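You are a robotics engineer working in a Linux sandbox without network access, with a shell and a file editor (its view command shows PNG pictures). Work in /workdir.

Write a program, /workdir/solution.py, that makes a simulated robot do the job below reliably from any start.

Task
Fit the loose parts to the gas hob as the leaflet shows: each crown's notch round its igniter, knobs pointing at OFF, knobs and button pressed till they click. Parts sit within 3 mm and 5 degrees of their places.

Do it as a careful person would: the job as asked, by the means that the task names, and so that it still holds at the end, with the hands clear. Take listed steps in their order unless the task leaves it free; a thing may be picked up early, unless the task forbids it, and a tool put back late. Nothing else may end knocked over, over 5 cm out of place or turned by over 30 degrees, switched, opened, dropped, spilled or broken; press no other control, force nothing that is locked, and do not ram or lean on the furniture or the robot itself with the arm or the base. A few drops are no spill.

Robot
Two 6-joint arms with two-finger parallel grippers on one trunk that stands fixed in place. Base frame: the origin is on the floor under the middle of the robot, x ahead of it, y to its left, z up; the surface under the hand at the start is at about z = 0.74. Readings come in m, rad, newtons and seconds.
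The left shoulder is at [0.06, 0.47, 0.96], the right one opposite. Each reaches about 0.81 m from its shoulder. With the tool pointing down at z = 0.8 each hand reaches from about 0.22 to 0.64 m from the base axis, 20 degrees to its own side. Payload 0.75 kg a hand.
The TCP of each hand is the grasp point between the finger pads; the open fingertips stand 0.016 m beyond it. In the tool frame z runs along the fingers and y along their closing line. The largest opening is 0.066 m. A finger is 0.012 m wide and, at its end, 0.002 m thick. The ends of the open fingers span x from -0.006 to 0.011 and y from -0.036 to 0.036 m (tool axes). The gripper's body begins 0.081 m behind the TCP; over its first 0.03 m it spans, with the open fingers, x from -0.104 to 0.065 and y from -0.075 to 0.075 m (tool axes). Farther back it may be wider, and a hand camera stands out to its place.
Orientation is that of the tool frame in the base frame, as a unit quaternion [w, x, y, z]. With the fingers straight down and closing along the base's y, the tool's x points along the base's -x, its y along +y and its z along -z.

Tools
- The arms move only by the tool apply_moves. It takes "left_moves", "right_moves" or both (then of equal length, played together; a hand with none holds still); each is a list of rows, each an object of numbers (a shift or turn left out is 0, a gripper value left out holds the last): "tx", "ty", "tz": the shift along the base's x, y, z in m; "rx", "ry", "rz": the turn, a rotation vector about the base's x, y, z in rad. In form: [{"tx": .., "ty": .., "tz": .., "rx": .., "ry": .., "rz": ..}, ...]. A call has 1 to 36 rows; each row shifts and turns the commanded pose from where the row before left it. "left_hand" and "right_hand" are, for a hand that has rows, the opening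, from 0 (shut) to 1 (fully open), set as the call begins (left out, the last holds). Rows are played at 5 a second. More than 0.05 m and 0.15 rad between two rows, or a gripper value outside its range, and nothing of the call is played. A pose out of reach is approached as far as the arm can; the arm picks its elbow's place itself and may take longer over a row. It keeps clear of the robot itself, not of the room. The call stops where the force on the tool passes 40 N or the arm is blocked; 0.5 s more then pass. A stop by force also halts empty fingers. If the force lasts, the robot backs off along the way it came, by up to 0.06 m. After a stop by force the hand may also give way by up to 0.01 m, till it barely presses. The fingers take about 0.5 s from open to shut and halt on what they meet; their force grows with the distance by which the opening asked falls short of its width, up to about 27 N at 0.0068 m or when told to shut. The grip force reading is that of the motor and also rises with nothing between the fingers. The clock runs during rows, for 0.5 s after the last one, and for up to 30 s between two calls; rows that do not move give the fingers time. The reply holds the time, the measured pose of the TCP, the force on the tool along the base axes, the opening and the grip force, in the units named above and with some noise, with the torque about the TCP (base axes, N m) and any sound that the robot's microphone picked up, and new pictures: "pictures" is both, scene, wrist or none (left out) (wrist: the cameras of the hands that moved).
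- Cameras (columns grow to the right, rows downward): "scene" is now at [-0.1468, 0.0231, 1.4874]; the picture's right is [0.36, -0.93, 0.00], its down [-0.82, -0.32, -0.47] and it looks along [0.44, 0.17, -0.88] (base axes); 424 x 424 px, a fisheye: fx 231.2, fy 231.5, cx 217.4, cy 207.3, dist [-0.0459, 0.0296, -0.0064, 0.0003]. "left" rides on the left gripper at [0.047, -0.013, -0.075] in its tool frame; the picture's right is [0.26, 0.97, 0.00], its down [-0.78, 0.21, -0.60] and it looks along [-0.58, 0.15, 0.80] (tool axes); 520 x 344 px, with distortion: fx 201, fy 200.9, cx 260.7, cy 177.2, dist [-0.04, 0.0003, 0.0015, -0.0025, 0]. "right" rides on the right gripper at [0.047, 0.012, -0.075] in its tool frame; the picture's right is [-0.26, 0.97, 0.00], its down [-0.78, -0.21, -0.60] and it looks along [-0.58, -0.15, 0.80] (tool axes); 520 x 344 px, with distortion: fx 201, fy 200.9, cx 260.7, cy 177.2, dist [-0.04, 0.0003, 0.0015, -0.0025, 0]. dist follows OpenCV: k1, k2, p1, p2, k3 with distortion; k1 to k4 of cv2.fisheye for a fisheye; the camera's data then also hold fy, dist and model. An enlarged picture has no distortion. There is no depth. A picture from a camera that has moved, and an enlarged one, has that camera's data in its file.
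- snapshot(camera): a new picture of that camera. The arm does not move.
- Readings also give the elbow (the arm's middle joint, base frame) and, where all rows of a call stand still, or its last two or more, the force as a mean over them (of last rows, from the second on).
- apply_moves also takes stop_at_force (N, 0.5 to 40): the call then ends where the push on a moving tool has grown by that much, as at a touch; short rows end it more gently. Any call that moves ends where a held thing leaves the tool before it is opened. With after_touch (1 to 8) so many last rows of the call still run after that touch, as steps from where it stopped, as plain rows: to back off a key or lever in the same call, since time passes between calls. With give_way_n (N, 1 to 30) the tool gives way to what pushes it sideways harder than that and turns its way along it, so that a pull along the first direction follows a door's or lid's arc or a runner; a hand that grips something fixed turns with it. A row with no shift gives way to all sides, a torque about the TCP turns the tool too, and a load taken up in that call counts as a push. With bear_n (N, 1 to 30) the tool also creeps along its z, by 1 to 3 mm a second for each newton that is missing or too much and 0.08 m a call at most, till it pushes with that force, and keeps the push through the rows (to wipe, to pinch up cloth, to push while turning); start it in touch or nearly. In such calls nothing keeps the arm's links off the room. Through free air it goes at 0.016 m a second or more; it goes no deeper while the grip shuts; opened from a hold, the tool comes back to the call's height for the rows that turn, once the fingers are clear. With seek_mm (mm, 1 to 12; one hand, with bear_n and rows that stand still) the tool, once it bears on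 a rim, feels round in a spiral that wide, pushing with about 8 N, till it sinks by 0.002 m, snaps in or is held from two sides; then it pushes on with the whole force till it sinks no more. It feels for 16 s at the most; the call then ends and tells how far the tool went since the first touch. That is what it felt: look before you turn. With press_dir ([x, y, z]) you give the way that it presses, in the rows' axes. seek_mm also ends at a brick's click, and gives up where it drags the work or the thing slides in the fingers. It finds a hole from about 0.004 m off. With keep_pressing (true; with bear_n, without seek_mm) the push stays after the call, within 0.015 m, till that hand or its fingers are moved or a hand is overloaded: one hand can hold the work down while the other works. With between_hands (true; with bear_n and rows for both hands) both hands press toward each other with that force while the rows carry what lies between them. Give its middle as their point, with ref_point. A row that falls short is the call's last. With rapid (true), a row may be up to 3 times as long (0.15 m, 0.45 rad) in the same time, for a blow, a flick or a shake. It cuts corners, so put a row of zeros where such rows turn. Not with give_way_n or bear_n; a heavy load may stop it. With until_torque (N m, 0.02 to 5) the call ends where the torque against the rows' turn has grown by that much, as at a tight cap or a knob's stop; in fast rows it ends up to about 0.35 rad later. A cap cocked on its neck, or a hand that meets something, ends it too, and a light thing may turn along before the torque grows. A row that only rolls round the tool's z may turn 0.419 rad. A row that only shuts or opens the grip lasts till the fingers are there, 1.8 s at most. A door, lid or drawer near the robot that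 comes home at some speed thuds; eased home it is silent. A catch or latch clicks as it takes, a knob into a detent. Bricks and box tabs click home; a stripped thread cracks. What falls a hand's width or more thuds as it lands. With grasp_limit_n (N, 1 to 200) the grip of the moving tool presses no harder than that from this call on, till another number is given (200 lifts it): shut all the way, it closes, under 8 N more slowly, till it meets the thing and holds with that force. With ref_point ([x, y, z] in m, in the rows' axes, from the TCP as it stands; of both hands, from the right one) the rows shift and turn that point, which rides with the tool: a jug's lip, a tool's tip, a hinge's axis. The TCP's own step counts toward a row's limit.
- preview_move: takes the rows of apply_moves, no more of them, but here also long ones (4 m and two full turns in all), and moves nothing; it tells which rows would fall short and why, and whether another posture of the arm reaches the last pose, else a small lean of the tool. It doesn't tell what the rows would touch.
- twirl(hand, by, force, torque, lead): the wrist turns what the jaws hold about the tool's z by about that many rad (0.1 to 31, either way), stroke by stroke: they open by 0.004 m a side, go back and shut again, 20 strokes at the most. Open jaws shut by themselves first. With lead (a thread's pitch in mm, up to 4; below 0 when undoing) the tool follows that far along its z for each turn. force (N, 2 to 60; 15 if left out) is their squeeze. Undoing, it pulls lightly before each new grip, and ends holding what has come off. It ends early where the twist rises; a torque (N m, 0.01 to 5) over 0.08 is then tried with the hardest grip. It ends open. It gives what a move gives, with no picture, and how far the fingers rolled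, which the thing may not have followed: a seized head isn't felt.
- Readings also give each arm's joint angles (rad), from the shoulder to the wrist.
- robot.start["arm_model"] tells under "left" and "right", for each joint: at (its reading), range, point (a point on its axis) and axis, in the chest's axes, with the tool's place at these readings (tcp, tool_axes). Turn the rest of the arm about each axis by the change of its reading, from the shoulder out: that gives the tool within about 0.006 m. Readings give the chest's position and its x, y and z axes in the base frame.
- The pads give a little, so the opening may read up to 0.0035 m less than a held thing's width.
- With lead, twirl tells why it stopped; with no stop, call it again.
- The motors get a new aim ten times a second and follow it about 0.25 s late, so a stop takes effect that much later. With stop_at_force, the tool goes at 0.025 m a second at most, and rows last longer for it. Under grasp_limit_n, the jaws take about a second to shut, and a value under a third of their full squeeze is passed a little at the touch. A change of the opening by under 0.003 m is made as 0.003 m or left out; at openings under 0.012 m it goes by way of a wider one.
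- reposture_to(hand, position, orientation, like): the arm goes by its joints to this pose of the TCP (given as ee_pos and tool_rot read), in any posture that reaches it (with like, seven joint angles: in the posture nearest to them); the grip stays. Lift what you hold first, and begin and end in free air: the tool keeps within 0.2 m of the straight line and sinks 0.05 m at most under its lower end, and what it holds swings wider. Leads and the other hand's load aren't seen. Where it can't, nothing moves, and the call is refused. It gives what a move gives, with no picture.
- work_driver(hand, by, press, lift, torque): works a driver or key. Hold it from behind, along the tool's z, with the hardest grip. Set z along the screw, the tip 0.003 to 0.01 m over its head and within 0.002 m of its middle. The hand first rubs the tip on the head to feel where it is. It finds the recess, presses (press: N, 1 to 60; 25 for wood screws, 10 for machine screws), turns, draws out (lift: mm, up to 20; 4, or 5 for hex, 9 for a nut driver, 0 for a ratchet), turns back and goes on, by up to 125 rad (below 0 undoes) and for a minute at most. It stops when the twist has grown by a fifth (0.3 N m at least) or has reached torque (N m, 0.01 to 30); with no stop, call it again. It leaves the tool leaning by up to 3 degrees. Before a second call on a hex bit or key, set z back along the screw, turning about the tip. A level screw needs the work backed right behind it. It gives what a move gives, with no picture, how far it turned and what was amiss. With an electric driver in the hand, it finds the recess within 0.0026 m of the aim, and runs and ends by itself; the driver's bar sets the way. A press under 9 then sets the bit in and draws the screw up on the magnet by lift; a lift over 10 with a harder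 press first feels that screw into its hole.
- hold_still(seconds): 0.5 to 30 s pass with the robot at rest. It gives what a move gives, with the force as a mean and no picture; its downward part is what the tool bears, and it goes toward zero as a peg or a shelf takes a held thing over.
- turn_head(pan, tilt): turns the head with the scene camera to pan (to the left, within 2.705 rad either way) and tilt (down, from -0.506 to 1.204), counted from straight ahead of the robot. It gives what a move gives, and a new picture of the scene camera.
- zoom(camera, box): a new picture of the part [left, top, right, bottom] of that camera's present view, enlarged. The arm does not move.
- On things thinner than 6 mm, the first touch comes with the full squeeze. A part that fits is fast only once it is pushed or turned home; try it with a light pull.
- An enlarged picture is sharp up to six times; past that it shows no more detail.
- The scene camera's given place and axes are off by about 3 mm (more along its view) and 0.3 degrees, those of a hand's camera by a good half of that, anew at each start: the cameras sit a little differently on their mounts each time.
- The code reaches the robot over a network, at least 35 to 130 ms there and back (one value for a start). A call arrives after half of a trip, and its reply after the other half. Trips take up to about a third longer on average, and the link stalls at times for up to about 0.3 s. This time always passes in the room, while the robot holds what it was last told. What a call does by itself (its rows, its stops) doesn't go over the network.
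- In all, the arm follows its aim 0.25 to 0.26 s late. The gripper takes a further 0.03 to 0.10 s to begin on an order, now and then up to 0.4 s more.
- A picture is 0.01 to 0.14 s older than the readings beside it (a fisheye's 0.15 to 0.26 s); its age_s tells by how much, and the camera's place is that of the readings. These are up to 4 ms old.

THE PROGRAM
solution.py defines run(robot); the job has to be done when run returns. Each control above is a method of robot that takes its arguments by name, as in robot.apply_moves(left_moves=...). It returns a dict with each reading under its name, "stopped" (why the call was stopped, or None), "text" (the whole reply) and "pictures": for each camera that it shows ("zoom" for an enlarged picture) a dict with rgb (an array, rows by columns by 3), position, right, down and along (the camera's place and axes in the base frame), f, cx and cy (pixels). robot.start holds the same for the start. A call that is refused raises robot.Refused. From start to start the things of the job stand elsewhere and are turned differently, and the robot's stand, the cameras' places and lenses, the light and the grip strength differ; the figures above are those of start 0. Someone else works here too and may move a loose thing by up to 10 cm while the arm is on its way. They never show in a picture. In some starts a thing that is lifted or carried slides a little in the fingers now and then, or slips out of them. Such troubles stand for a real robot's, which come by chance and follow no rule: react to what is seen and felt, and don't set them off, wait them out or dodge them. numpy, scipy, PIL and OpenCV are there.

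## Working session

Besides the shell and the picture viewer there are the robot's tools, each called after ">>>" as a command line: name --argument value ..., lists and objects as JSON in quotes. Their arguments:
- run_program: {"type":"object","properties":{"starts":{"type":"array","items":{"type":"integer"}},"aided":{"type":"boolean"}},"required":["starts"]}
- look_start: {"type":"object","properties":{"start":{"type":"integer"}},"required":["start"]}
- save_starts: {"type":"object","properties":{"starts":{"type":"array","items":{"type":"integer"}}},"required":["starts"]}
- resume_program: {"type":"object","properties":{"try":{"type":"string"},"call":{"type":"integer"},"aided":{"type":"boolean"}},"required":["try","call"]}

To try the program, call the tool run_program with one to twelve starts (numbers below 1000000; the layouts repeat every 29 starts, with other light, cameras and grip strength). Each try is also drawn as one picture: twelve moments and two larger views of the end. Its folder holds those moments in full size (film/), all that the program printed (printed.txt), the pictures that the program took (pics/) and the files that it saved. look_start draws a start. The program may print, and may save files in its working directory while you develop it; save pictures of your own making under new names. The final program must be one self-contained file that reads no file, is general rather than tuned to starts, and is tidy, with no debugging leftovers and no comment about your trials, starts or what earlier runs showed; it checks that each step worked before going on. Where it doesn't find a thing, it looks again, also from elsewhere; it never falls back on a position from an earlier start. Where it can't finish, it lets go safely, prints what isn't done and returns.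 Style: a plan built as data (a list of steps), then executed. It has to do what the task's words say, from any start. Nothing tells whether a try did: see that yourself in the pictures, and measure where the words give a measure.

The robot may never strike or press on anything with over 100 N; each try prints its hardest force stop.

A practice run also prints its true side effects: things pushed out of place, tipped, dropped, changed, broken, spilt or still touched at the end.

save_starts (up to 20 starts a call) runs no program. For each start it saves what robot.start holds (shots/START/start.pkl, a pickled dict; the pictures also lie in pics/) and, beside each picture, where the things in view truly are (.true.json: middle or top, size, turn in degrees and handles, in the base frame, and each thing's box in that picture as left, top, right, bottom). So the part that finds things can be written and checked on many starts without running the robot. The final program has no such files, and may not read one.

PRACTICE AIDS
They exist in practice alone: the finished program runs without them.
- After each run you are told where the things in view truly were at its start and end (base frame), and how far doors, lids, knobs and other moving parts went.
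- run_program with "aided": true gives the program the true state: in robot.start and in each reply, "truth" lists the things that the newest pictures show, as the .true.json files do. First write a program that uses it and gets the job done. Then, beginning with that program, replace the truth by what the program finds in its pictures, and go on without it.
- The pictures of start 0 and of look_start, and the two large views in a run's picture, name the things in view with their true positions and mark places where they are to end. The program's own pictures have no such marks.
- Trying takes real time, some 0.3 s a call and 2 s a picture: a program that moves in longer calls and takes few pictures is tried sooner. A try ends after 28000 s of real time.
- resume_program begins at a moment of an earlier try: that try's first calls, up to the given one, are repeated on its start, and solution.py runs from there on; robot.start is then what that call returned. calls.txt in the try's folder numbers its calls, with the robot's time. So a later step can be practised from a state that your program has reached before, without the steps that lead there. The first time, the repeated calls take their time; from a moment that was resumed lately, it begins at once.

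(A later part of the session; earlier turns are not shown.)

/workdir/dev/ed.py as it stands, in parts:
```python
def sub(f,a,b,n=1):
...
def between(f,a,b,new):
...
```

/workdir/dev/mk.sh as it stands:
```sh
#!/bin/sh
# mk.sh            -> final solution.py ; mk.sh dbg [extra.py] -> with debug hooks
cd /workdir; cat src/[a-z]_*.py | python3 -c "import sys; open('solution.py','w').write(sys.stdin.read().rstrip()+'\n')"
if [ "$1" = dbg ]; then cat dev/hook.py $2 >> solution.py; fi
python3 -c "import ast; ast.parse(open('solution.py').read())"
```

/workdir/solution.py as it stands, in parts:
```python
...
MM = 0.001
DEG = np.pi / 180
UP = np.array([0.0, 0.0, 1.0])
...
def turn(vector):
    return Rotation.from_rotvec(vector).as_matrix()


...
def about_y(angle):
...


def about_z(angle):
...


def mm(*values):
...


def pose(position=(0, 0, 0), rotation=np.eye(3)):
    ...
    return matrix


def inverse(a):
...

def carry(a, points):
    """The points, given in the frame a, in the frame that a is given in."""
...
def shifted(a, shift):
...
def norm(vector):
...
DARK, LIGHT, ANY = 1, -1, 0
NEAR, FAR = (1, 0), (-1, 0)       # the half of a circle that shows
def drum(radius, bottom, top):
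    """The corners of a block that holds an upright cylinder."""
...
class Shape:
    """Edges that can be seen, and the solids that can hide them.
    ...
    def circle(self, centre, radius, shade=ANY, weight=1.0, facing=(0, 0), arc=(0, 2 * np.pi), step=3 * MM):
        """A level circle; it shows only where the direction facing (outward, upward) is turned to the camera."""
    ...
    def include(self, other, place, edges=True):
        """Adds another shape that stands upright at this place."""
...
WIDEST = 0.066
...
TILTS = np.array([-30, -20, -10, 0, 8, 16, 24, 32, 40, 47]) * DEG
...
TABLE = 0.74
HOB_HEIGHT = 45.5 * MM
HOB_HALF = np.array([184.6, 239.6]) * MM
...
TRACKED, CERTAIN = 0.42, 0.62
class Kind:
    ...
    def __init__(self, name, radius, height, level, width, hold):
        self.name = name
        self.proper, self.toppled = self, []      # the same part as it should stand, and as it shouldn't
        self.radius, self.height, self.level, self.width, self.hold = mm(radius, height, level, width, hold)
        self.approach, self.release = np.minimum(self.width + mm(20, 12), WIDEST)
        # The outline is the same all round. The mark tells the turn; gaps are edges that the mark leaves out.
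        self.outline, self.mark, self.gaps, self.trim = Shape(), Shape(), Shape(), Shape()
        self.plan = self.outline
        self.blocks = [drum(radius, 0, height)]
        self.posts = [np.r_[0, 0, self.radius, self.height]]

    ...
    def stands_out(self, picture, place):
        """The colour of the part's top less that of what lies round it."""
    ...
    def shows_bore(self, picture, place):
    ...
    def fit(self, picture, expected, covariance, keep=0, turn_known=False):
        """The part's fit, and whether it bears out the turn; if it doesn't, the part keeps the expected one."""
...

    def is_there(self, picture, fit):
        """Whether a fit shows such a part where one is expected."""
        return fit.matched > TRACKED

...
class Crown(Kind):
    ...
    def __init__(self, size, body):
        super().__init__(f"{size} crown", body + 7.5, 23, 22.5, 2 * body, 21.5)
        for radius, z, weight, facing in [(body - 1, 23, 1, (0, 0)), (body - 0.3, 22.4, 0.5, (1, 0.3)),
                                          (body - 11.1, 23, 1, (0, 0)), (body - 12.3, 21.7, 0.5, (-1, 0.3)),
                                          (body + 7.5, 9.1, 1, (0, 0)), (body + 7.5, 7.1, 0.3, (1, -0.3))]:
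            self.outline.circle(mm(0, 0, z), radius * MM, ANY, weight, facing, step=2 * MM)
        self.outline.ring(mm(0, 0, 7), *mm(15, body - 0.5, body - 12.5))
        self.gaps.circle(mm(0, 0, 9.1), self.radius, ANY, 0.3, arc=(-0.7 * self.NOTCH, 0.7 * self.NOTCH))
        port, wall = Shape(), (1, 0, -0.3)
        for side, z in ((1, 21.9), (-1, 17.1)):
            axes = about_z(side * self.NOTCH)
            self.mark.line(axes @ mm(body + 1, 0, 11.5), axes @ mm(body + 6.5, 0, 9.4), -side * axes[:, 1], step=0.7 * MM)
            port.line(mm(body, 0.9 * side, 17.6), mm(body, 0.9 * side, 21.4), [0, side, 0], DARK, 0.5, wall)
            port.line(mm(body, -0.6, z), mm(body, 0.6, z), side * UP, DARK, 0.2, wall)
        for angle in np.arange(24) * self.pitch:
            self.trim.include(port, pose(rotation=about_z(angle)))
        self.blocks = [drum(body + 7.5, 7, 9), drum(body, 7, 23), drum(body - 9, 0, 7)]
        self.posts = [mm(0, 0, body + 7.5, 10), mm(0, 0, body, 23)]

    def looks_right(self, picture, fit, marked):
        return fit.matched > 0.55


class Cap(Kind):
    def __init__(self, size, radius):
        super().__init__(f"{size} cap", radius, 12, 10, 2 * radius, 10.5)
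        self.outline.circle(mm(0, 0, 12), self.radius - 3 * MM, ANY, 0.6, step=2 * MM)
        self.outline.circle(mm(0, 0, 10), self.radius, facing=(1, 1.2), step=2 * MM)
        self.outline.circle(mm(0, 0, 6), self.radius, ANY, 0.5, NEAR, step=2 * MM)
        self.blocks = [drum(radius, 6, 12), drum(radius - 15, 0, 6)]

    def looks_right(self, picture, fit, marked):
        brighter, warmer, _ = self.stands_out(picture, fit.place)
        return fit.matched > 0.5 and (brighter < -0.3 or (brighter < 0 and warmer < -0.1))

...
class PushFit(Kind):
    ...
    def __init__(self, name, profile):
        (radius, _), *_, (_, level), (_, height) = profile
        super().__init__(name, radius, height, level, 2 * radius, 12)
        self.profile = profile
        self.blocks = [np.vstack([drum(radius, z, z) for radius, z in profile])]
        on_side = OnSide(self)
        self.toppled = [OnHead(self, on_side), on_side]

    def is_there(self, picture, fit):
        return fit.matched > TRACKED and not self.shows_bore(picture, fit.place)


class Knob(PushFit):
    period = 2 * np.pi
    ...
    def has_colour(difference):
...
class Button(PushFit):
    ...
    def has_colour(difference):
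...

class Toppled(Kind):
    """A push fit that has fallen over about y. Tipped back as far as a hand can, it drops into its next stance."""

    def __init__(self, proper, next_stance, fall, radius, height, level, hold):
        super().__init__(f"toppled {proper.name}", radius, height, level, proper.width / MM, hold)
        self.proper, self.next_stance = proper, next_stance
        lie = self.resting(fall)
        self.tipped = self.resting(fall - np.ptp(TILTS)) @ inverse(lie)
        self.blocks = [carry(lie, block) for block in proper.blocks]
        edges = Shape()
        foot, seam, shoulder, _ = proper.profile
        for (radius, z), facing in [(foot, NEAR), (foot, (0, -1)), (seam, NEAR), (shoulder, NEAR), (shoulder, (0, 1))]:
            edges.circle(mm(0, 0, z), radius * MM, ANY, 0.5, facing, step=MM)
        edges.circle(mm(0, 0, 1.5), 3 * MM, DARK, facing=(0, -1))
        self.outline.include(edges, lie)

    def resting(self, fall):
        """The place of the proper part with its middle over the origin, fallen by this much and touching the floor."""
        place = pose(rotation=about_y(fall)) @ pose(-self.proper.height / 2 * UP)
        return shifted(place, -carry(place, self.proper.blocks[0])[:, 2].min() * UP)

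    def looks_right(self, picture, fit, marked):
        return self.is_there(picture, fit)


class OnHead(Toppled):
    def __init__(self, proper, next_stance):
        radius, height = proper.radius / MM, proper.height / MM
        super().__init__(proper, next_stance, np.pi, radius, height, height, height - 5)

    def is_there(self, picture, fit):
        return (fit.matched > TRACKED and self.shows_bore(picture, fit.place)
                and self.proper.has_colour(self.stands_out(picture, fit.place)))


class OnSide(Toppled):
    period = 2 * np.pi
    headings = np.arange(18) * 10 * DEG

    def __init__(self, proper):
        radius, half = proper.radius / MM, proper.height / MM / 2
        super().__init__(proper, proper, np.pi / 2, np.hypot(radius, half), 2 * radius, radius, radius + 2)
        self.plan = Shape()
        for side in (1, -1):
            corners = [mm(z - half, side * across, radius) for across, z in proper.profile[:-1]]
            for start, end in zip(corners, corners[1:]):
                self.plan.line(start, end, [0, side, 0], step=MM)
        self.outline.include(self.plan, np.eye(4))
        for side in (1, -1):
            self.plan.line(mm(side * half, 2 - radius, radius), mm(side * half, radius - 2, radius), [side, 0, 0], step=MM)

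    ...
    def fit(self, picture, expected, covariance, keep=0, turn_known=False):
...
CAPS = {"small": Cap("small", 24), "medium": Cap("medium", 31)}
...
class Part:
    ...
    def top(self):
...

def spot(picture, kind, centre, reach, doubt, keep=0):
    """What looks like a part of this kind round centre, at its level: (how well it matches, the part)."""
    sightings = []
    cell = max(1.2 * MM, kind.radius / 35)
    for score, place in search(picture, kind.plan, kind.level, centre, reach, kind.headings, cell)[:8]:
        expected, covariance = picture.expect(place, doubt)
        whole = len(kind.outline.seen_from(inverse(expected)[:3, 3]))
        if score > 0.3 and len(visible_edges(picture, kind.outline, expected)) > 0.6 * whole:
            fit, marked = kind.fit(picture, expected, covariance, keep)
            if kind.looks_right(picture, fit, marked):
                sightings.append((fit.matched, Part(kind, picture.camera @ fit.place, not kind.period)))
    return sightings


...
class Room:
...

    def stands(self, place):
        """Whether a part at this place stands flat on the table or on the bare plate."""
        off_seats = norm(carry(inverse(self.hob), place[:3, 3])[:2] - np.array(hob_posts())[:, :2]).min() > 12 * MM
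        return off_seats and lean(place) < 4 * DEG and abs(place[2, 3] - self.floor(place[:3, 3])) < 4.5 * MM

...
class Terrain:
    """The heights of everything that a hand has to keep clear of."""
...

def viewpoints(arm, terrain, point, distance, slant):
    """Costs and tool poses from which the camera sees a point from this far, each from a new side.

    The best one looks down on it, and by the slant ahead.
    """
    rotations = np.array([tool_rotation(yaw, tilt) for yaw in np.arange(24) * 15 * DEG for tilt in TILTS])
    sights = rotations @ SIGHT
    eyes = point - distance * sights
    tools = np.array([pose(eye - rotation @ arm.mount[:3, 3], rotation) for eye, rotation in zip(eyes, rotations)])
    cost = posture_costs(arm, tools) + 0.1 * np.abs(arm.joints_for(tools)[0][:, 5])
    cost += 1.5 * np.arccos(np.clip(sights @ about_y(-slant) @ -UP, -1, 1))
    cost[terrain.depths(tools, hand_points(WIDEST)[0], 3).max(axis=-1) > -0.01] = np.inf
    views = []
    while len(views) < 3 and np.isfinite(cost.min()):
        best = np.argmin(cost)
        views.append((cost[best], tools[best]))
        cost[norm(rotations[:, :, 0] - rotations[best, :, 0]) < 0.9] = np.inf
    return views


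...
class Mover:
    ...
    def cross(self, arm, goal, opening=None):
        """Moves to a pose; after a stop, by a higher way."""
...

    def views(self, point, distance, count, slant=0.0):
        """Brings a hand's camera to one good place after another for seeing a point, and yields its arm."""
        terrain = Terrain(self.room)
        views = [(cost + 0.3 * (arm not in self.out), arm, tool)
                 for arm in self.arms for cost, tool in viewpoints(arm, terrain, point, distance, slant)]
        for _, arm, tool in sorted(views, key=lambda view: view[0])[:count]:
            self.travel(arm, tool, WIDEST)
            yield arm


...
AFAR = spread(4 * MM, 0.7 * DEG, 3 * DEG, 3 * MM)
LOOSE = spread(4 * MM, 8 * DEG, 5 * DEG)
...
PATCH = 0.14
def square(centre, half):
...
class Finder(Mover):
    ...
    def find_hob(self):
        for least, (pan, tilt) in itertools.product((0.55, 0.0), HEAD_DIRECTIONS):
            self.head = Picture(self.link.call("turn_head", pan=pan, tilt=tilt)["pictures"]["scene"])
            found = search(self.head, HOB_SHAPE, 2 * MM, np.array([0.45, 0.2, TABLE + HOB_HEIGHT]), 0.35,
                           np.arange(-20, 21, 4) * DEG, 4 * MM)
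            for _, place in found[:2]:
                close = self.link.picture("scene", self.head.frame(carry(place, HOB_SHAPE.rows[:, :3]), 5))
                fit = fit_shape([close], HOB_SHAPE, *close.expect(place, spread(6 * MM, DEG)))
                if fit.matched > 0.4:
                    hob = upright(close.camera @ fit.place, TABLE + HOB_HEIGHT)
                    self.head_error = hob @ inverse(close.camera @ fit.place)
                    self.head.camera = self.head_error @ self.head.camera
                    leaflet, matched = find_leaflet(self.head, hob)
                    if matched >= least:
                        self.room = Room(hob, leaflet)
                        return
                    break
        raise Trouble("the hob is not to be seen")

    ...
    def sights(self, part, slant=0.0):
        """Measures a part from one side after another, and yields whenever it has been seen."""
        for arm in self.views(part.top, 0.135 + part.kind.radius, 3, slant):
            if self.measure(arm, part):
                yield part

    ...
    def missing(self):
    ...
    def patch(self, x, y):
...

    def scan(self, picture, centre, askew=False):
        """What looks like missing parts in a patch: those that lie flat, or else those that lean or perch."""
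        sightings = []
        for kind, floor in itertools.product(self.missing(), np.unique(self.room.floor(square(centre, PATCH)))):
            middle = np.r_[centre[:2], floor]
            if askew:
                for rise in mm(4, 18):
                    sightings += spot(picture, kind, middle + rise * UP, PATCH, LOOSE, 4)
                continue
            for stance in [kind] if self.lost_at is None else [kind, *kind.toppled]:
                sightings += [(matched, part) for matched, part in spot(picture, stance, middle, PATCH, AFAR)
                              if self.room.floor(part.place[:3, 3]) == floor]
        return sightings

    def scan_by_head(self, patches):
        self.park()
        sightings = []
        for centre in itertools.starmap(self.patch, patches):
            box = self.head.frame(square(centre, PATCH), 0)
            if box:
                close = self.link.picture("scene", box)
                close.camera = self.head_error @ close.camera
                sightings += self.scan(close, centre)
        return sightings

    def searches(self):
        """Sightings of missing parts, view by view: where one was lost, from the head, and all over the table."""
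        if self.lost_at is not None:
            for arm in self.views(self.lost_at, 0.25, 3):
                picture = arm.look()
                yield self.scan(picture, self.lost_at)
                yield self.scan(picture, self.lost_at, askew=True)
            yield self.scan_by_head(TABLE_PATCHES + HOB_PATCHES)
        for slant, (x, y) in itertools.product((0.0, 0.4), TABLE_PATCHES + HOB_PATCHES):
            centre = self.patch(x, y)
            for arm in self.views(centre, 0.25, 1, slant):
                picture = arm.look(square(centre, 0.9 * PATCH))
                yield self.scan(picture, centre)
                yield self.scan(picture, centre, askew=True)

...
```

```bash
cd /workdir && cat src/b_picture.py src/c_edges.py; cat dev/x_drop.py; cat dev/x_right.py
```

```text
# --------------------------------------------------------------- pictures

class Picture:
    """A picture with its lens and the place of its camera as reported."""

    def __init__(self, data):
        self.rgb = np.asarray(data["rgb"])
        self.size = np.array(self.rgb.shape[1::-1])
        self.focal = np.array([data["f"], data.get("fy", data["f"])])
        self.centre = np.array([data["cx"], data["cy"]])
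        self.lens = data.get("model")
        self.dist = np.asarray(data.get("dist", ()), float)
        u, _, v = np.linalg.svd(np.c_[data["right"], data["down"], data["along"]])
        self.camera = pose(data["position"], u @ v)
        self.hidden = np.zeros(self.rgb.shape[:2], bool)
        self._blurred = {}

    def pixels(self, points):
        """Where points, given in the camera's frame, show; those far to the side stay just out of the picture."""
        widest = 20 if self.lens == "fisheye" else 2.4
        flat = points[..., :2] / np.maximum(points[..., 2:], norm(points[..., :2])[..., None] / widest + 1e-6)
        r2 = np.sum(flat ** 2, axis=-1, keepdims=True)
        if self.lens == "fisheye":
            radius = np.sqrt(r2) + 1e-12
            angle = np.arctan(radius)
            flat = flat * angle / radius * np.polyval([*self.dist[::-1], 1], angle ** 2)
        elif self.lens:
            k1, k2, p1, p2, k3 = self.dist
            flat = (flat * np.polyval([k3, k2, k1, 1], r2) + r2 * [p2, p1]
                    + 2 * flat * (flat @ [p2, p1])[..., None])
        return self.centre + self.focal * flat

    def shows(self, pixels, margin=2):
        inside = np.all((pixels >= margin) & (pixels <= self.size - 1 - margin), axis=-1)
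        column, row = np.moveaxis(np.clip(np.rint(pixels), 0, self.size - 1).astype(int), -1, 0)
        return inside & ~self.hidden[row, column]

    def locate(self, points):
        """Where points of the room show."""
        return self.pixels(carry(inverse(self.camera), points))

    def expect(self, place, doubt):
        """A place of the room and the doubt about it, in the camera's frame."""
        axes = both_axes(self.camera[:3, :3].T)
        return inverse(self.camera) @ place, axes @ doubt @ axes.T

    def frame(self, points, margin):
        """The box of the picture that holds these points of the room, or None."""
        pixels = self.locate(points)
        low = np.maximum(pixels.min(axis=0) - margin, 0)
        high = np.minimum(pixels.max(axis=0) + margin, self.size)
        return [int(v) for v in (*low, *high)] if np.all(high - low > 20) else None

    def cover(self, blocks, place):
        """Marks as hidden the convex blocks that stand at this place in the camera's frame."""
        mask = np.zeros(self.hidden.shape, np.uint8)
        for block in blocks:
            pixels = np.clip(self.pixels(carry(place, block)), -5000, 5000)
            cv2.fillConvexPoly(mask, cv2.convexHull(np.int32(np.rint(pixels))), 1)
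        width = 2 * int(1.5 + self.focal[0] / 200) + 1
        self.hidden = self.hidden | (cv2.dilate(mask, np.ones((width, width), np.uint8)) > 0)

    def blurred(self, sigma):
        """Log brightness and two colour differences, smoothed."""
        if sigma not in self._blurred:
            light = np.log(cv2.GaussianBlur(self.rgb.astype(np.float32), (0, 0), sigma) + 25)
            mix = np.float32([[0.3, 0.5, 0.2], [0.7, 0, -0.7], [0.4, -0.8, 0.4]])
            self._blurred[sigma] = light @ mix.T
        return self._blurred[sigma]

    def sample(self, pixels, sigma=0.8):
        """blurred() at a two-dimensional array of pixels."""
        where = np.float32(pixels)
        return cv2.remap(self.blurred(sigma), where[..., 0], where[..., 1],
                         cv2.INTER_LINEAR, borderMode=cv2.BORDER_REPLICATE)


# ------------------------------------------------------------ edge models

DARK, LIGHT, ANY = 1, -1, 0
NEAR, FAR = (1, 0), (-1, 0)       # the half of a circle that shows


def drum(radius, bottom, top):
    """The corners of a block that holds an upright cylinder."""
    angles = np.arange(16) * np.pi / 8
    return np.array([[radius * np.cos(a), radius * np.sin(a), z] for z in (bottom, top) for a in angles]) * MM


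def box(x, y, z, count=2):
    return np.array(list(itertools.product(*(np.linspace(*span, count) for span in (x, y, z))))) * MM


class Shape:
    """Edges that can be seen, and the solids that can hide them.

    Each edge point has a tangent and an outward direction; its shade tells
    whether the inner side is the darker one, the lighter one, or either.
    """

    def __init__(self):
        self.rows = np.zeros((0, 14))
        self.solids = []

    def _add(self, points, tangents, outward, shade, weight, facing):
        count = len(points)
        columns = [points, tangents, outward, facing, [shade], [weight]]
        block = np.hstack([np.broadcast_to(c, (count, np.shape(c)[-1])) for c in columns])
        self.rows = np.vstack([self.rows, block])

    def circle(self, centre, radius, shade=ANY, weight=1.0, facing=(0, 0), arc=(0, 2 * np.pi), step=3 * MM):
        """A level circle; it shows only where the direction facing (outward, upward) is turned to the camera."""
        count = max(16, int((arc[1] - arc[0]) * radius / step))
        angles = arc[0] + (np.arange(count) + 0.5) * (arc[1] - arc[0]) / count
        outward = np.c_[np.cos(angles), np.sin(angles), 0 * angles]
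        facing = facing[0] * outward + facing[1] * UP
        self._add(centre + radius * outward, np.cross(UP, outward), outward, shade, weight, facing)

    def line(self, start, end, outward, shade=ANY, weight=1.0, facing=(0, 0, 0), step=3 * MM):
        start, end = np.asarray(start, float), np.asarray(end, float)
        count = max(3, int(norm(end - start) / step))
        along = (np.arange(count)[:, None] + 0.5) / count
        self._add(start + along * (end - start), unit(end - start), outward, shade, weight, facing)

    def ring(self, centre, height, outer, inner=0.0, outer_top=None):
        """A solid of revolution that stands on centre."""
        self.solids.append(np.r_[centre, height, outer, outer if outer_top is None else outer_top, inner])

    def include(self, other, place, edges=True):
        """Adds another shape that stands upright at this place."""
        if edges:
            rows = other.rows.copy()
            rows[:, :3] = carry(place, rows[:, :3])
            for k in (3, 6, 9):
                rows[:, k:k + 3] = rows[:, k:k + 3] @ place[:3, :3].T
            self.rows = np.vstack([self.rows, rows])
        self.solids += [np.r_[carry(place, s[:3]), s[3:]] for s in other.solids]

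    def hides(self, points, eye, margin=-0.3 * MM):
        """Which points lie behind a solid, seen from the eye."""
        hidden = np.zeros(len(points), bool)
        rays = eye - points
        rise = np.where(np.abs(rays[:, 2]) < 1e-6, 1e-6, rays[:, 2])
        for x, y, z, height, outer, outer_top, inner in self.solids:
            level = np.linspace(-margin, height + margin, 7)[:, None]
            share = (z + level - points[:, 2]) / rise
            radius = norm(points[:, :2] + share[..., None] * rays[:, :2] - [x, y])
            limit = outer + (outer_top - outer) * level / height + margin
            inside = (radius < limit) & (radius > (inner - margin if inner else -1))
            hidden |= np.any(inside & (share > 0) & (share < 1), axis=0)
        return hidden

    def seen_from(self, eye):
        rows = self.rows
        rows = rows[np.sum(rows[:, 9:12] * (eye - rows[:, :3]), axis=1) >= 0]
        return rows[~self.hides(rows[:, :3], eye)]


@dataclass
class Fit:
    """A shape's pose in a camera's frame, and how well the picture bears it out."""
    place: np.ndarray
    covariance: np.ndarray
    matched: float
    count: float


def project_edges(picture, rows, place):
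    """Pixels and outward picture normals of the edge points."""
    points = carry(place, rows[:, :3])
    pixels = picture.pixels(points)
    tangents = picture.pixels(points + 1e-4 * rows[:, 3:6] @ place[:3, :3].T) - pixels
    outward = picture.pixels(points + 1e-4 * rows[:, 6:9] @ place[:3, :3].T) - pixels
    normals = unit(np.c_[tangents[:, 1], -tangents[:, 0]])
    normals *= np.where(np.sum(normals * outward, axis=1) < 0, -1, 1)[:, None]
    return points, pixels, normals


def visible_edges(picture, shape, place):
    rows = shape.seen_from(inverse(place)[:3, 3])
    points = carry(place, rows[:, :3])
    return rows[(points[:, 2] > 0.02) & picture.shows(picture.pixels(points))]


def contrast(change, shade):
    """How much a change of colour across an edge looks like that edge."""
    whole = norm(change)
    return np.where(shade == ANY, whole, np.where(change[..., 0] * shade > 0, whole, 0))


def find_edges(picture, pixels, normals, shade, reach):
    """The offset along each normal of the best edge within reach, and its strength."""
    sigma = 0.8 if reach < 5 else 1.3
    step = 0.5 if reach < 5 else 1.0
    offsets = np.arange(-np.ceil(reach / step) - 2, np.ceil(reach / step) + 3) * step
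    tangents = np.c_[-normals[:, 1], normals[:, 0]]
    across = pixels[:, None] + offsets[:, None] * normals[:, None]
    profile = sum(picture.sample(across + k * tangents[:, None], sigma) for k in (-1.5, 0, 1.5)) / 3
    strength = contrast((profile[:, 2:] - profile[:, :-2]) * sigma / step, shade[:, None])
    left, middle, right = strength[:, :-2], strength[:, 1:-1], strength[:, 2:]
    offsets = offsets[2:-2]
    peaks = (middle >= left) & (middle > right) & picture.shows(across[:, 2:-2], 1)
    merit = np.where(peaks, np.sqrt(middle) * np.exp(-0.5 * (offsets / reach) ** 2), 0)
    best = np.arange(len(pixels)), np.argmax(merit, axis=1)
    bend = np.minimum(left[best] - 2 * middle[best] + right[best], -1e-9)
    fine = np.clip(0.5 * (left[best] - right[best]) / bend, -0.5, 0.5)
    return offsets[best[1]] + fine * step, np.where(merit[best] > 0, middle[best], 0)


def edge_equations(picture, shape, place, reach):
    """Per edge point: how a twist of the place moves it, its miss, and its weight."""
    rows = visible_edges(picture, shape, place)
    if len(rows) == 0:
        return np.zeros((0, 6)), np.zeros(0), np.zeros(0), np.zeros(0)
    points, pixels, normals = project_edges(picture, rows, place)
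    miss, strength = find_edges(picture, pixels, normals, rows[:, 12], reach)
    slope = np.stack([np.sum((picture.pixels(points + 1e-5 * axis) - pixels) * normals, axis=1) / 1e-5
                      for axis in np.eye(3)], axis=1)
    jacobian = np.c_[slope, np.cross(points - place[:3, 3], slope)]
    return jacobian, miss, np.clip((strength - 0.015) / 0.05, 0, 1) * rows[:, 13], rows[:, 13]


def refine(pictures, shape, place, expected, covariance, reaches):
    """Pulls the shape onto the edges of pictures that one camera took from one place."""
    stiffness = np.linalg.inv(covariance)
    for reach in reaches:
        parts = [edge_equations(picture, shape, place, reach) for picture in pictures]
        jacobian, miss, weight, worth = (np.concatenate(p) for p in zip(*parts))
        offset, twist = gap(expected, place), np.zeros(6)
        for scale in (reach / 2, reach / 3, reach / 4):
            trust = weight / (1 + ((miss - jacobian @ twist) / scale) ** 2) ** 2 / (3 * scale) ** 2
            information = stiffness + jacobian.T @ (trust[:, None] * jacobian)
            twist = np.linalg.solve(information, jacobian.T @ (trust * miss) - stiffness @ offset)
        place = nudged(place, twist)
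    count = np.sum(weight * np.exp(-0.5 * ((miss - jacobian @ twist) / 0.8) ** 2))
    return Fit(place, np.linalg.inv(information), count / max(worth.sum(), 1e-9), count)


def promising_places(picture, shape, expected, covariance, keep, tries=1500):
    """The best of many places drawn round the expected one, judged on blurred edges."""
    rows = visible_edges(picture, shape, expected)
    if len(rows) < 8:
        return []
    rows = rows[np.linspace(0, len(rows) - 1, min(len(rows), 200)).astype(int)]
    points, _, normals = project_edges(picture, rows, expected)
    arms = points - expected[:3, 3]
    draws = np.random.default_rng(0).standard_normal((tries, 6)) * 1.2
    twists = draws @ np.linalg.cholesky(covariance).T
    turns = Rotation.from_rotvec(twists[:, 3:]).as_matrix()
    pixels = picture.pixels(arms @ turns.transpose(0, 2, 1) + expected[:3, 3] + twists[:, None, :3])
    width = float(np.clip(np.rint(np.median(np.std(pixels, axis=0)) / 6), 1, 4))
    change = (picture.sample(pixels + width * normals, width)
              - picture.sample(pixels - width * normals, width))
    merit = np.tanh(contrast(change, rows[:, 12]) / 0.2) * picture.shows(pixels) @ rows[:, 13]
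    chosen = []
    for k in np.argsort(-merit)[:100]:
        if all(np.mean(norm(pixels[k] - pixels[j])) > 3 * width for j in chosen):
            chosen.append(k)
    return [nudged(expected, twists[k]) for k in chosen[:keep]]


def merit_of(fit, expected, covariance):
    offset = gap(expected, fit.place)
    return fit.count - 0.5 * offset @ np.linalg.solve(covariance, offset)


def fit_shape(pictures, shape, expected, covariance, keep=4, start=None):
    """The best fit near the expected place; the search is made in the first picture."""
    def best(starts, reaches):
        fits = [refine(pictures[:1], shape, s, expected, covariance, reaches) for s in starts]
        return max(fits, key=lambda fit: merit_of(fit, expected, covariance)).place

    starts = [expected if start is None else start]
    starts += promising_places(pictures[0], shape, expected, covariance, keep) if keep else []
    place = best(starts, (10, 7, 5, 3, 2))
    # A chamfer has two edges side by side, so the right ones may lie a little nearer or farther.
    place = best([shifted(place, place[:3, 3] * share) for share in (0, -0.04, -0.02, 0.02, 0.04)], (3, 2, 2))
    return refine(pictures, shape, place, expected, covariance, (4, 3, 2, 2, 1.5, 1.5))


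def search(picture, shape, level, centre, reach, yaws, cell):
    """Upright places round centre where the shape's edges at this level show: (score, place), best first."""
    rows = shape.rows[np.abs(shape.rows[:, 2] - level) < 5 * MM]
    extent = int(norm(rows[:, :2]).max() / cell) + 2
    steps = np.arange(-int(reach / cell) - extent, int(reach / cell) + extent + 1) * cell
    plane = centre + np.stack(np.broadcast_arrays(steps[:, None], steps, level), axis=-1)
    pixels = picture.locate(plane)
    footprint = np.median(norm(np.diff(pixels, axis=0)))
    view = picture.sample(pixels, max(0.8, round(0.5 * footprint)))
    along_x, along_y = np.gradient(cv2.GaussianBlur(view, (0, 0), 0.7), axis=(0, 1))
    slope = (along_x + 1j * along_y) ** 2
    direction = slope.sum(axis=2) / (np.abs(slope).sum(axis=2) + 0.025 ** 2)
    direction *= picture.shows(pixels) & ((plane - picture.camera[:3, 3]) @ picture.camera[:3, 2] > 0.02)
    scores = []
    for yaw in yaws:
        spots = (rows[:, 0] + 1j * rows[:, 1]) * np.exp(1j * yaw) / cell + extent * (1 + 1j)
        normals = (rows[:, 4] - 1j * rows[:, 3]) * np.exp(1j * yaw)
        kernel = np.zeros((2 * extent + 1,) * 2, complex)
        np.add.at(kernel, (np.rint(spots.real).astype(int), np.rint(spots.imag).astype(int)),
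                  rows[:, 13] * normals ** 2 / rows[:, 13].sum())
        score = sum(cv2.filter2D(np.float32(part(direction)), -1, np.float32(part(kernel)))
                    for part in (np.real, np.imag))
        scores.append(score[extent:-extent, extent:-extent])
    best, which = np.max(scores, axis=0), np.argmax(scores, axis=0)
    peaks = np.argwhere((best == ndimage.maximum_filter(best, 9)) & (best > 0.1))
    found = [(best[i, j], pose(centre + [steps[i + extent], steps[j + extent], 0], about_z(yaws[which[i, j]])))
             for i, j in peaks]
    return sorted(found, key=lambda item: -item[0])



_st['limit'] = 2600
_follow = Arm.follow
def _dropping(self, tools, *a, **k):
    job = _st['job']
    if job and job.held and job.held.arm is self and _st.get('crossing') and len(tools) > 6 and _st['rng'].random() < _st.get('p', 0.25):
        n = _st['rng'].integers(2, len(tools) - 2)
        r = _follow(self, tools[:n])
        if not r['stopped']:
            kind = job.held.part.kind
            LOG('DROPPING', kind.name, _rel(job, self.tool @ job.held.grip))
            _follow(self, tools[n:n + 2], opening=min(WIDEST, kind.width + 0.012))
            raise Trouble('the part slipped out of the fingers')
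        return r
    return _follow(self, tools, *a, **k)
Arm.follow = _dropping
_cross = Job.cross
def _crossing(self, *a, **k):
    _st['job'] = self; _st['crossing'] = True
    if 'rng' not in _st: _st['rng'] = np.random.default_rng(int(abs(self.link.robot.start['left_ee_pos'][0] * 1e4 + self.link.robot.start['right_ee_pos'][1] * 1e6)))
    try: return _cross(self, *a, **k)
    finally: _st['crossing'] = False
Job.cross = _crossing


def _run(robot):
    job = Job(robot); job.survey(); room = job.room
    rng = np.random.default_rng(int(room.parts[0].place[0, 3] * 1e5))
    for n, step in enumerate(STEPS[::-1][:3]):
        try:
            part = job.part_for(step)
            kind = part.kind; terrain = Terrain(room, without=part)
            job.examine(part)
            on_hob = rng.random() < 0.5
            near = carry(room.hob, [rng.uniform(-.1, .05), rng.uniform(-.2, -.03), 0]) if on_hob else np.array([rng.uniform(.33, .5), room.hob[1, 3] - rng.uniform(.33, .5), TABLE])
            big = Kind('x', 45, 20, 0, 0, 0)
            spot_ = free_spots(room, big, terrain, [near])[0]
            best = None; gapz = rng.choice([2, 12]) * MM
            for arm in job.arms:
                pick = grasp_costs(arm, kind, part.place, terrain, kind.approach)[:, 0]
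                k = np.argmin(pick)
                tools = np.array([pose(spot_[:3, 3] + (kind.radius + gapz) * UP - tool_rotation(y, 50 * DEG) @ PAD, tool_rotation(y, 50 * DEG)) for y in np.arange(24) * 15 * DEG])
                c = hand_costs(arm, tools, terrain, kind.release) + rng.random(24)
                if best is None or pick[k] + c.min() < best[0]: best = (pick[k] + c.min(), arm, kind.grasps[k, 0], tools[np.argmin(c)])
            cost, arm, grasp, tool = best
            job.take(Leg(arm, part, grasp, spot_, False, cost)); job.lift()
            job.travel(arm, shifted(tool, mm(0, 0, 30))); arm.settle(tool, 2 * MM, 2 * MM)
            job.let_go(arm, kind.approach)
            part.place = spot_; LOG('DROPPED', on_hob, gapz)
            job.lose(part)
        except Trouble as e:
            pass
        job.do(step)
    job.withdraw()
```

```bash
cd /workdir && for f in runs/0*/log.txt; do if grep -q "left the tool" $f; then echo "== $f"; grep -n -B4 "STOPPED.*left the tool" $f | grep -E "LEG|grip|line|cross|STOPPED|HELD" | cut -c1-170; fi; done | tail -70; cat runs/023_start65/calls.txt | sed -n 195,215p
```

```text
== runs/015_start9/log.txt
568- 913    line  [-0.7 -0.3 2.8 -0.3 0.1 0.1] F [ 0. -2.  4.] n 1
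570- 915    grip 0.0 -> 60.2 [1.1 0.2 -0.4 0.3 -0.1 0.0]
571- 916    line  [0.4 -0.3 -5.3 0.2 0.1 -0.0] F [ 1. -0. -8.] n 1
572: 917    STOPPED apply_moves stopped in row 22 (left hand): the held thing left the tool; the commanded pose is now the measured one
== runs/016_start7/log.txt
163- 141    grip 0.0 -> 55.0 [-0.2 -0.0 -0.1 -0.0 0.0 -0.0]
164- 142    line  [-1.8 0.7 -4.7 0.4 0.2 -0.3] F [ 2. -4. -7.] n 1
165: 143    STOPPED apply_moves stopped in row 14 (left hand): the held thing left the tool; the commanded pose is now the measured one
== runs/017_start10/log.txt
365- 288   grip 0.0 -> 60.1 [-0.1 -0.1 -0.3 0.0 0.0 0.0]
366- 289   line  [-2.4 -1.1 -6.9 -0.4 0.7 0.3] F [ 0. -1. -9.] n 1
367: 290    STOPPED apply_moves stopped in row 6 (right hand): the held thing left the tool; the commanded pose is now the measured one
== runs/017_start4/log.txt
2368-1953   grip 0.0 -> 36.0 [-1.2 -0.6 -0.6 0.1 0.1 -0.0]
2369-1954   line  [-0.5 2.2 -22.6 0.8 0.5 -0.1] F [ 12. -22. -20.] n 1
2370-1955    STOPPED apply_moves stopped in row 4 (left hand): the force on the tool passed its limit at 40 N (the readings are from after the stop); the commanded pose i
2371:1956    STOPPED apply_moves stopped in row 5 (left hand): the held thing left the tool; the commanded pose is now the measured one
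== runs/017_start6/log.txt
496- 387   grip 0.0 -> 5.6 [0.1 0.4 -0.3 0.1 -0.1 -0.1]
497: 388    STOPPED apply_moves stopped in row 2 (left hand): the held thing left the tool; the commanded pose is now the measured one
499: 389    STOPPED apply_moves stopped in row 1 (left hand): the held thing left the tool; the commanded pose is now the measured one
== runs/018_start16/log.txt
104-  48   grip 0.0 -> 42.8 [0.2 -1.0 -1.6 -0.2 -0.1 0.1]
105-  49   line  [0.8 0.1 -3.5 -0.2 0.4 -0.3] F [ 3.  2. -7.] n 1
106:  50    STOPPED apply_moves stopped in row 1 (right hand): the held thing left the tool; the commanded pose is now the measured one
== runs/021_start40/log.txt
670- 475   grip 0.0 -> 5.7 [-0.1 -0.0 -0.4 0.1 -0.1 -0.0]
671- 476   line  [-2.3 -2.2 -7.3 -0.6 0.5 0.0] F [  2.   3. -10.] n 1
672: 477    STOPPED apply_moves stopped in row 7 (left hand): the held thing left the tool; the commanded pose is now the measured one
== runs/021_start51/log.txt
625- 459   grip 0.0 -> 5.6 [0.0 0.1 0.1 0.0 -0.1 -0.1]
626- 460   line  [-2.8 -2.3 -6.5 -0.8 0.8 0.0] F [  2.   1. -10.] n 1
627: 461    STOPPED apply_moves stopped in row 6 (left hand): the held thing left the tool; the commanded pose is now the measured one
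195 359.1 s zoom
196 369.2 s apply_moves
197 374.2 s apply_moves
198 374.3 s zoom
199 384.5 s apply_moves
200 384.6 s zoom
201 389.1 s apply_moves
202 389.2 s zoom
203 395.5 s apply_moves
204 402.5 s apply_moves
205 402.6 s zoom
206 411.0 s apply_moves
207 411.1 s zoom
208 417.5 s apply_moves
209 417.6 s zoom
210 421.6 s apply_moves
211 421.7 s zoom
212 430.1 s apply_moves
213 430.2 s zoom
214 436.0 s apply_moves
215 436.1 s zoom
```

```bash
cd /workdir && cat dev/ed.py && cat > /tmp/e1.py <<'E'
exec(open('dev/ed.py').read())
# search on any plane
sub(C, '''def search(picture, shape, level, centre, reach, yaws, cell):
    """Upright places round centre where the shape's edges at this level show: (score, place), best first."""''',
'''def search(picture, shape, level, floor, reach, yaws, cell):
    """Places round the origin of a floor where the shape's edges at this level show: (score, place), best first."""''')
sub(C, "plane = centre + np.stack(np.broadcast_arrays(steps[:, None], steps, level), axis=-1)", "plane = carry(floor, np.stack(np.broadcast_arrays(steps[:, None], steps, level), axis=-1))")
sub(C, "pose(centre + [steps[i + extent], steps[j + extent], 0], about_z(yaws[which[i, j]])))", "floor @ pose([steps[i + extent], steps[j + extent], 0], about_z(yaws[which[i, j]])))")
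sub(G, '''def spot(picture, kind, centre, reach, doubt, keep=0):
    """What looks like a part of this kind round centre, at its level: (how well it matches, the part)."""''',
'''def spot(picture, kind, floor, reach, doubt, keep=0):
    """What looks like a part of this kind round the origin of a floor: (how well it matches, the part)."""''')
sub(G, "search(picture, kind.plan, kind.level, centre, reach,", "search(picture, kind.plan, kind.level, floor, reach,")
sub(L, "np.array([0.45, 0.2, TABLE + HOB_HEIGHT]), 0.35,", "pose([0.45, 0.2, TABLE + HOB_HEIGHT]), 0.35,")
between(L, "    def scan(self, picture, centre, askew=False):", "    def scan_by_head", '''    def scan(self, picture, centre):
        """What looks like missing parts that lie flat in a patch."""
        sightings = []
        for kind, floor in itertools.product(self.missing(), np.unique(self.room.floor(square(centre, PATCH)))):
            for stance in [kind] if self.lost_at is None else [kind, *kind.toppled]:
                sightings += [(matched, part)
                              for matched, part in spot(picture, stance, pose([*centre[:2], floor]), PATCH, AFAR)
                              if self.room.floor(part.place[:3, 3]) == floor]
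        return sightings

    def scan_askew(self, picture, centre):
        """What looks like missing parts that perch on something in a patch, or lean against the plate."""
        floors = [pose([*centre[:2], floor + rise])
                  for floor in np.unique(self.room.floor(square(centre, PATCH))) for rise in mm(4, 18)]
        floors += self.room.ramps(centre, PATCH)
        return [sighting for kind, floor in itertools.product(self.missing(), floors)
                for sighting in spot(picture, kind, floor, PATCH, LOOSE, 4)]

''')
sub(L, "yield self.scan(picture, self.lost_at, askew=True)", "yield self.scan_askew(picture, self.lost_at)")
sub(L, "yield self.scan(picture, centre, askew=True)", "yield self.scan_askew(picture, centre)")
sub(I, '''    def stands(self, place):''', '''    def ramps(self, point, reach):
        """The planes in which a part within reach of a point may lean against the plate's edges."""
        near = carry(inverse(self.hob), point)[:2]
        for axis, side, slope in itertools.product((0, 1), (1, -1), np.array([20, 35, 50, 65]) * DEG):
            edge = np.clip(near, -HOB_HALF, HOB_HALF)
            edge[axis] = side * HOB_HALF[axis]
            if norm(edge - near) < reach:
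                yield self.hob @ pose([*edge, 0], turn(side * slope * np.cross(UP, np.eye(3)[axis])))

    def stands(self, place):''')
# views along a part's axis
sub(I, '''def viewpoints(arm, terrain, point, distance, slant):
    """Costs and tool poses from which the camera sees a point from this far, each from a new side.

    The best one looks down on it, and by the slant ahead.
    """''', '''def viewpoints(arm, terrain, point, distance, facing):
    """Costs and tool poses from which the camera sees a point from this far, each from a new side.

    The best one lies in the direction facing from it.
    """''')
sub(I, "np.clip(sights @ about_y(-slant) @ -UP, -1, 1)", "np.clip(-sights @ facing, -1, 1)")
sub(K, "def views(self, point, distance, count, slant=0.0):", "def views(self, point, distance, count, slant=0.0, normal=UP):")
sub(K, '''        terrain = Terrain(self.room)
        views = [''', '''        terrain, facing = Terrain(self.room), about_y(-slant) @ normal
        views = [''')
sub(K, "viewpoints(arm, terrain, point, distance, slant)", "viewpoints(arm, terrain, point, distance, facing)")
sub(L, "self.views(part.top, 0.135 + part.kind.radius, 3, slant)", "self.views(part.top, 0.135 + part.kind.radius, 3, slant, part.place[:3, 2])")
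# toppled caps and crowns
sub(G, '''        self.outline, self.mark, self.gaps, self.trim = Shape(), Shape(), Shape(), Shape()
''', '''        self.outline, self.mark, self.gaps, self.trim = Shape(), Shape(), Shape(), Shape()
        self.underside = Shape()
''')
sub(G, '''        self.posts = [mm(0, 0, body + 7.5, 10), mm(0, 0, body, 23)]
''', '''        self.posts = [mm(0, 0, body + 7.5, 10), mm(0, 0, body, 23)]
        for radius, z, facing in [(body - 9, 0, (0, 0)), (body - 12.3, 0, (0, 0)), (body - 9, 7, NEAR),
                                  (body + 7.5, 7, (0, 0)), (body + 7.5, 9, NEAR)]:
            self.underside.circle(mm(0, 0, z), radius * MM, facing=facing, step=2 * MM)
        self.toppled = [Upturned(self, 23, 2 * (body - 9), 26)]
''')
sub(G, '''        self.blocks = [drum(radius, 6, 12), drum(radius - 15, 0, 6)]
''', '''        self.blocks = [drum(radius, 6, 12), drum(radius - 15, 0, 6)]
        for size, z, facing in [(radius - 15, 0, (0, 0)), (radius - 15, 6, NEAR), (radius, 6, (0, 0)), (radius, 10, NEAR)]:
            self.underside.circle(mm(0, 0, z), size * MM, facing=facing, step=2 * MM)
        self.toppled = [Upturned(self, 6, 2 * radius, 10)]
''')
between(G, "        self.blocks = [np.vstack([drum(radius, z, z) for radius, z in profile])]", "    def is_there", '''        self.blocks = [np.vstack([drum(radius, z, z) for radius, z in profile])]
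        foot, seam, shoulder, _ = profile
        for (radius, z), facing in [(foot, NEAR), (foot, (0, -1)), (seam, NEAR), (shoulder, NEAR), (shoulder, (0, 1))]:
            self.underside.circle(mm(0, 0, z), radius * MM, ANY, 0.5, facing, step=MM)
        self.underside.circle(mm(0, 0, 1.5), 3 * MM, DARK, facing=(0, -1))
        on_side = OnSide(self)
        self.toppled = [OnHead(self, on_side), on_side]

''')
between(G, "class Toppled(Kind):", "class OnSide(Toppled):", '''class Toppled(Kind):
    """A part that has fallen over about y. Tipped back as far as a hand can, it drops into its next stance."""

    tipping = np.ptp(TILTS)
    gap = 0.0             # how high over the floor it is let go

    def __init__(self, proper, next_stance, fall, radius, height, level, width, hold):
        super().__init__(f"toppled {proper.name}", radius, height, level, width, hold)
        self.proper, self.next_stance = proper, next_stance
        lie = self.resting(fall)
        self.tipped = shifted(self.resting(fall - self.tipping), self.gap * UP) @ inverse(lie)
        self.blocks = [carry(lie, block) for block in proper.blocks]
        self.outline.include(proper.underside, lie)

    def resting(self, fall):
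        """The place of the proper part with its middle over the origin, fallen by this much and touching the floor."""
        place = pose(rotation=about_y(fall)) @ pose(-self.proper.height / 2 * UP)
        return shifted(place, -carry(place, np.vstack(self.proper.blocks))[:, 2].min() * UP)

    def looks_right(self, picture, fit, marked):
        return self.is_there(picture, fit)


class Upturned(Toppled):
    """A cap or a crown on its top. It can't stand on its side, so it is tipped past that with the hand held higher."""

    tipping, gap = 110 * DEG, 32 * MM

    def __init__(self, proper, level, width, hold):
        super().__init__(proper, proper, np.pi, proper.radius / MM, proper.height / MM, level, width, hold)
        self.release = WIDEST

    def is_there(self, picture, fit):
        return fit.matched > 0.55


class OnHead(Toppled):
    def __init__(self, proper, next_stance):
        radius, height = proper.radius / MM, proper.height / MM
        super().__init__(proper, next_stance, np.pi, radius, height, height, 2 * radius, height - 5)

    def is_there(self, picture, fit):
        return (fit.matched > TRACKED and self.shows_bore(picture, fit.place)
                and self.proper.has_colour(self.stands_out(picture, fit.place)))


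''')
sub(G, "np.hypot(radius, half), 2 * radius, radius, radius + 2)", "np.hypot(radius, half), 2 * radius, radius, 2 * radius, radius + 2)")
E
python3 /tmp/e1.py && sh dev/mk.sh && python3 -c "
import solution as s
print(s.CAPS['small'].toppled[0].tipped.round(3))"
```

```text
def sub(f,a,b,n=1):
    s=open(f).read(); assert s.count(a)>=1,(f,a); open(f,'w').write(s.replace(a,b) if n==0 else s.replace(a,b,n))
def between(f,a,b,new):
    s=open(f).read(); i=s.index(a); j=s.index(b,i) if b else len(s); open(f,'w').write(s[:i]+new+s[j:])
A,B,C,D,E,F,G,H,I,J,K,L,M=['/workdir/src/'+n+'.py' for n in 'a_head b_picture c_edges d_gripper e_arm f_hob g_parts h_arm i_room j_plan k_move l_find m_job'.split()]
[[-0.342  0.    -0.94   0.006]
 [ 0.     1.     0.     0.   ]
 [ 0.94   0.    -0.342  0.057]
 [ 0.     0.     0.     1.   ]]
```

```bash
cd /workdir && cat dev/lib.py | head -60; cat dev/vf.py; cat dev/drops.sh; ls dev
```

```text
import pickle,glob,sys,time,os
for f in sorted(glob.glob('/workdir/src/[a-z]_*.py')): exec(compile(open(f).read(),f,'exec'))
np.set_printoptions(precision=4,suppress=True,linewidth=170)
def load(f): return pickle.load(open(f,'rb'))
def quat(q): return Rotation.from_quat([q[1],q[2],q[3],q[0]]).as_matrix()
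def readpose(r,h): return pose(r[h+'_ee_pos'],quat(r[h+'_tool_rot']))
def draw(pic,items,scale=2,text=None):
    im=cv2.resize(np.ascontiguousarray(pic.rgb[:,:,::-1]),None,fx=scale,fy=scale,interpolation=cv2.INTER_CUBIC)
    im=(255*(im/255.)**0.7).astype(np.uint8)
    m=cv2.resize(pic.hidden.astype(np.uint8),None,fx=scale,fy=scale,interpolation=cv2.INTER_NEAREST)
    cv2.drawContours(im,cv2.findContours(m,cv2.RETR_LIST,cv2.CHAIN_APPROX_NONE)[0],-1,(255,0,255),1)
    for shape,place,col in items:
        rows=visible_edges(pic,shape,place)
        for u in pic.pixels(carry(place,rows[:,:3])):
            cv2.circle(im,tuple(np.rint(((u+.5)*scale-.5)*16).astype(int)),12,col,-1,cv2.LINE_AA,4)
    if text: cv2.putText(im,text,(3,14),0,.5,(0,255,255),1)
    return im
def grid(L,cols,f='/workdir/view/a.png'):
    h=max(i.shape[0] for i in L); w=max(i.shape[1] for i in L)
    L=[np.pad(i,((0,h-i.shape[0]),(0,w-i.shape[1]),(0,0))) for i in L]
    while len(L)%cols: L.append(L[0]*0)
    cv2.imwrite(f,np.vstack([np.hstack(L[i:i+cols]) for i in range(0,len(L),cols)]))
_mounts={}
def mount_of(run,h):
    if (run,h) not in _mounts:
        s=int(run.rstrip('/').split('start')[-1]); d=load(f'/workdir/shots/{s}/start.pkl'); P=Picture(d['pictures'][h]); e=inverse(P.camera)@readpose(d,h)
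        _mounts[run,h]=inverse(fit_shape([P],finger_shape(.066),e,spread(1.5*MM,.15*DEG)).place)
    return _mounts[run,h]
def handpic(run,n,h):
    p=load(f'/workdir/runs/{run}/{n}.pkl'); P=Picture(p); P.read=p['read']; P.tool=readpose(P.read,h); P.mount=mount_of(run,h)
    P.cover(finger_blocks(P.read[h+'_grip_width']),inverse(P.mount)); return P
def plot(series,w=330,h=230,title='',lines=True):
    im=np.full((h,w,3),255,np.uint8); A=np.vstack([np.c_[x,y] for x,y in series]); lo,hi=A.min(0),A.max(0); hi=np.maximum(hi,lo+1e-9)
    f=lambda p:(int(30+(p[0]-lo[0])/(hi[0]-lo[0])*(w-40)),int(h-18-(p[1]-lo[1])/(hi[1]-lo[1])*(h-36)))
    cv2.line(im,f((lo[0],0)),f((hi[0],0)),(200,200,200)); cv2.line(im,f((0,lo[1])),f((0,hi[1])),(200,200,200))
    for (x,y),c in zip(series,[(200,0,0),(0,0,220),(0,150,0),(150,0,150),(0,150,150),(0,0,0)]*5):
        P=[f(p) for p in zip(x,y)]
        for p in P: cv2.circle(im,p,2,c,-1)
        if lines:
            for a,b in zip(P,P[1:]): cv2.line(im,a,b,c)
    cv2.putText(im,'%s x[%.3g,%.3g] y[%.3g,%.3g]'%(title,lo[0],hi[0],lo[1],hi[1]),(2,12),0,.4,(0,0,0)); return im
def kept(f):
    D,k=load(f); L=[]
    for d in D:
        p=Picture.__new__(Picture); p.__dict__.update(d); L.append(p)
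    return L,k
def mmdeg(g): return (g*[1e3,1e3,1e3,57.3,57.3,57.3]).round(1)
"""vf.py run call[:k] ... -> view/a.png with the fits drawn (green fit, red expected)"""
exec(open('/workdir/dev/lib.py').read())
def records(run):
    f=open(f'/workdir/runs/{run}/fits.pkl','rb'); L=[]
    while True:
        try: L.append(pickle.load(f))
        except Exception: return L
import functools
@functools.cache
def files_of(run):
    calls=[l.split() for l in open(f'/workdir/runs/{run}/calls.txt')]
    N=[int(c[0]) for c in calls if c[3] in('zoom','snapshot','turn_head')]
    F=sorted((f for f in glob.glob(f'/workdir/runs/{run}/pics/*.png') if not os.path.basename(f).startswith('000')),key=lambda f:int(os.path.basename(f).split('_')[0]))
    return dict(zip(N,F))
def picture_of(run,d):
    p=Picture.__new__(Picture); p.__dict__.update(d); p._blurred={}
    p.rgb=cv2.imread(files_of(run)[d["number"]])[:,:,::-1].copy()
    p.hidden=np.unpackbits(d['hidden'])[:p.rgb.shape[0]*p.rgb.shape[1]].reshape(p.rgb.shape[:2])>0
    return p
def shape_of(r):
    if r['shape']=='hob': return HOB_SHAPE
    if r['shape']=='other':
        s=Shape(); s.rows=r['rows']; s.solids=r['solids']; return s
    return [k for k in KINDS + KNOB.toppled + BUTTON.toppled if k.name + ('' if k.proper is k else ' ' + type(k).__name__)==r['shape']][0].shape
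if __name__=='__main__':
    args=sys.argv[1:]; scale=1; cols=3; L=[]; run=None; raw=False
    for a in args:
        if a[0]=='x': scale=float(a[1:]); continue
        if a[0]=='c': cols=int(a[1:]); continue
        if a=='raw': raw=not raw; continue
        if 'start' in a: run=a; R=records(run); continue
        n,_,k=a.partition(':'); M=[r for r in R if r['pics'][0]['number']==int(n)]
        if not M:
            L.append(cv2.resize(cv2.imread(files_of(run)[int(n)]),None,fx=scale,fy=scale)); continue
        items=[M[int(k)]] if k else M
        p=picture_of(run,items[0]['pics'][0])
        L.append(draw(p,[] if raw else [(shape_of(r),r['place'],(0,255,0)) for r in items],scale,'%s %s m%.2f %s'%(n,items[-1]['shape'],items[-1]['matched'],items[-1]['note'])))
    grid(L,min(cols,len(L)))
#!/bin/sh
# drops.sh RUN [from to]
awk -v a=${2:-0} -v b=${3:-99999} '$1>=a && $1<=b' /workdir/runs/$1/log.txt | grep -E "DROPPING|TROUBLE|STOPPED|ADOPT|ACT (uncover|put_aside)|END .*False|CRASH" | grep -Ev "it sank|slipped out|ADOPT .*(\[\]|13)$" | sed -E 's/ +/ /g; s/\(the readings.*//; s/; the commanded.*//; s/apply_moves stopped in//; s/sightings -> //; s/\.[0-9]//g; s/TROUBLE (the )?/T /; s/isn.t where it was/lost/; s/lies otherwise than planned for/otherwise/' | tr -d "'()" | awk '{k=$0; sub(/^ *[0-9]+ /,"",k); if(k==p){n++}else{if(n)printf " x%d",n+1; printf "%s%s",(k~/^DROP/?"\n":" |"),$0; n=0}; p=k} END{print ""}'
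base0.py
bundle.py
chk.py
drops.sh
e1.py
e2.py
e3.py
e4.py
e5.py
e6.py
e7.py
e8.py
ed.py
errdata.pkl
held.py
hist.py
hist2.py
hobfit.pkl
hook.py
ins.py
jumps.py
kin0.py
kn.py
lg.sh
lib.py
mk.sh
rec.py
sheet.py
sum.py
t1.py
t10.py
t11.py
t12.py
t13.py
t14.py
t15.py
t16.py
t17.py
t18.py
t19.py
t2.py
t20.py
t21.py
t22.py
t23.py
t24.py
t25.py
t26.py
t27.py
t28.py
t3.py
t30.py
t31.py
t32.py
t33.py
t34.py
t35.py
t36.py
t37.py
t4.py
t5.py
t6.py
t7.py
t8.py
t9.py
v0.py
vf.py
x1.py
x_drop.py
x_right.py
x_topple.py
```

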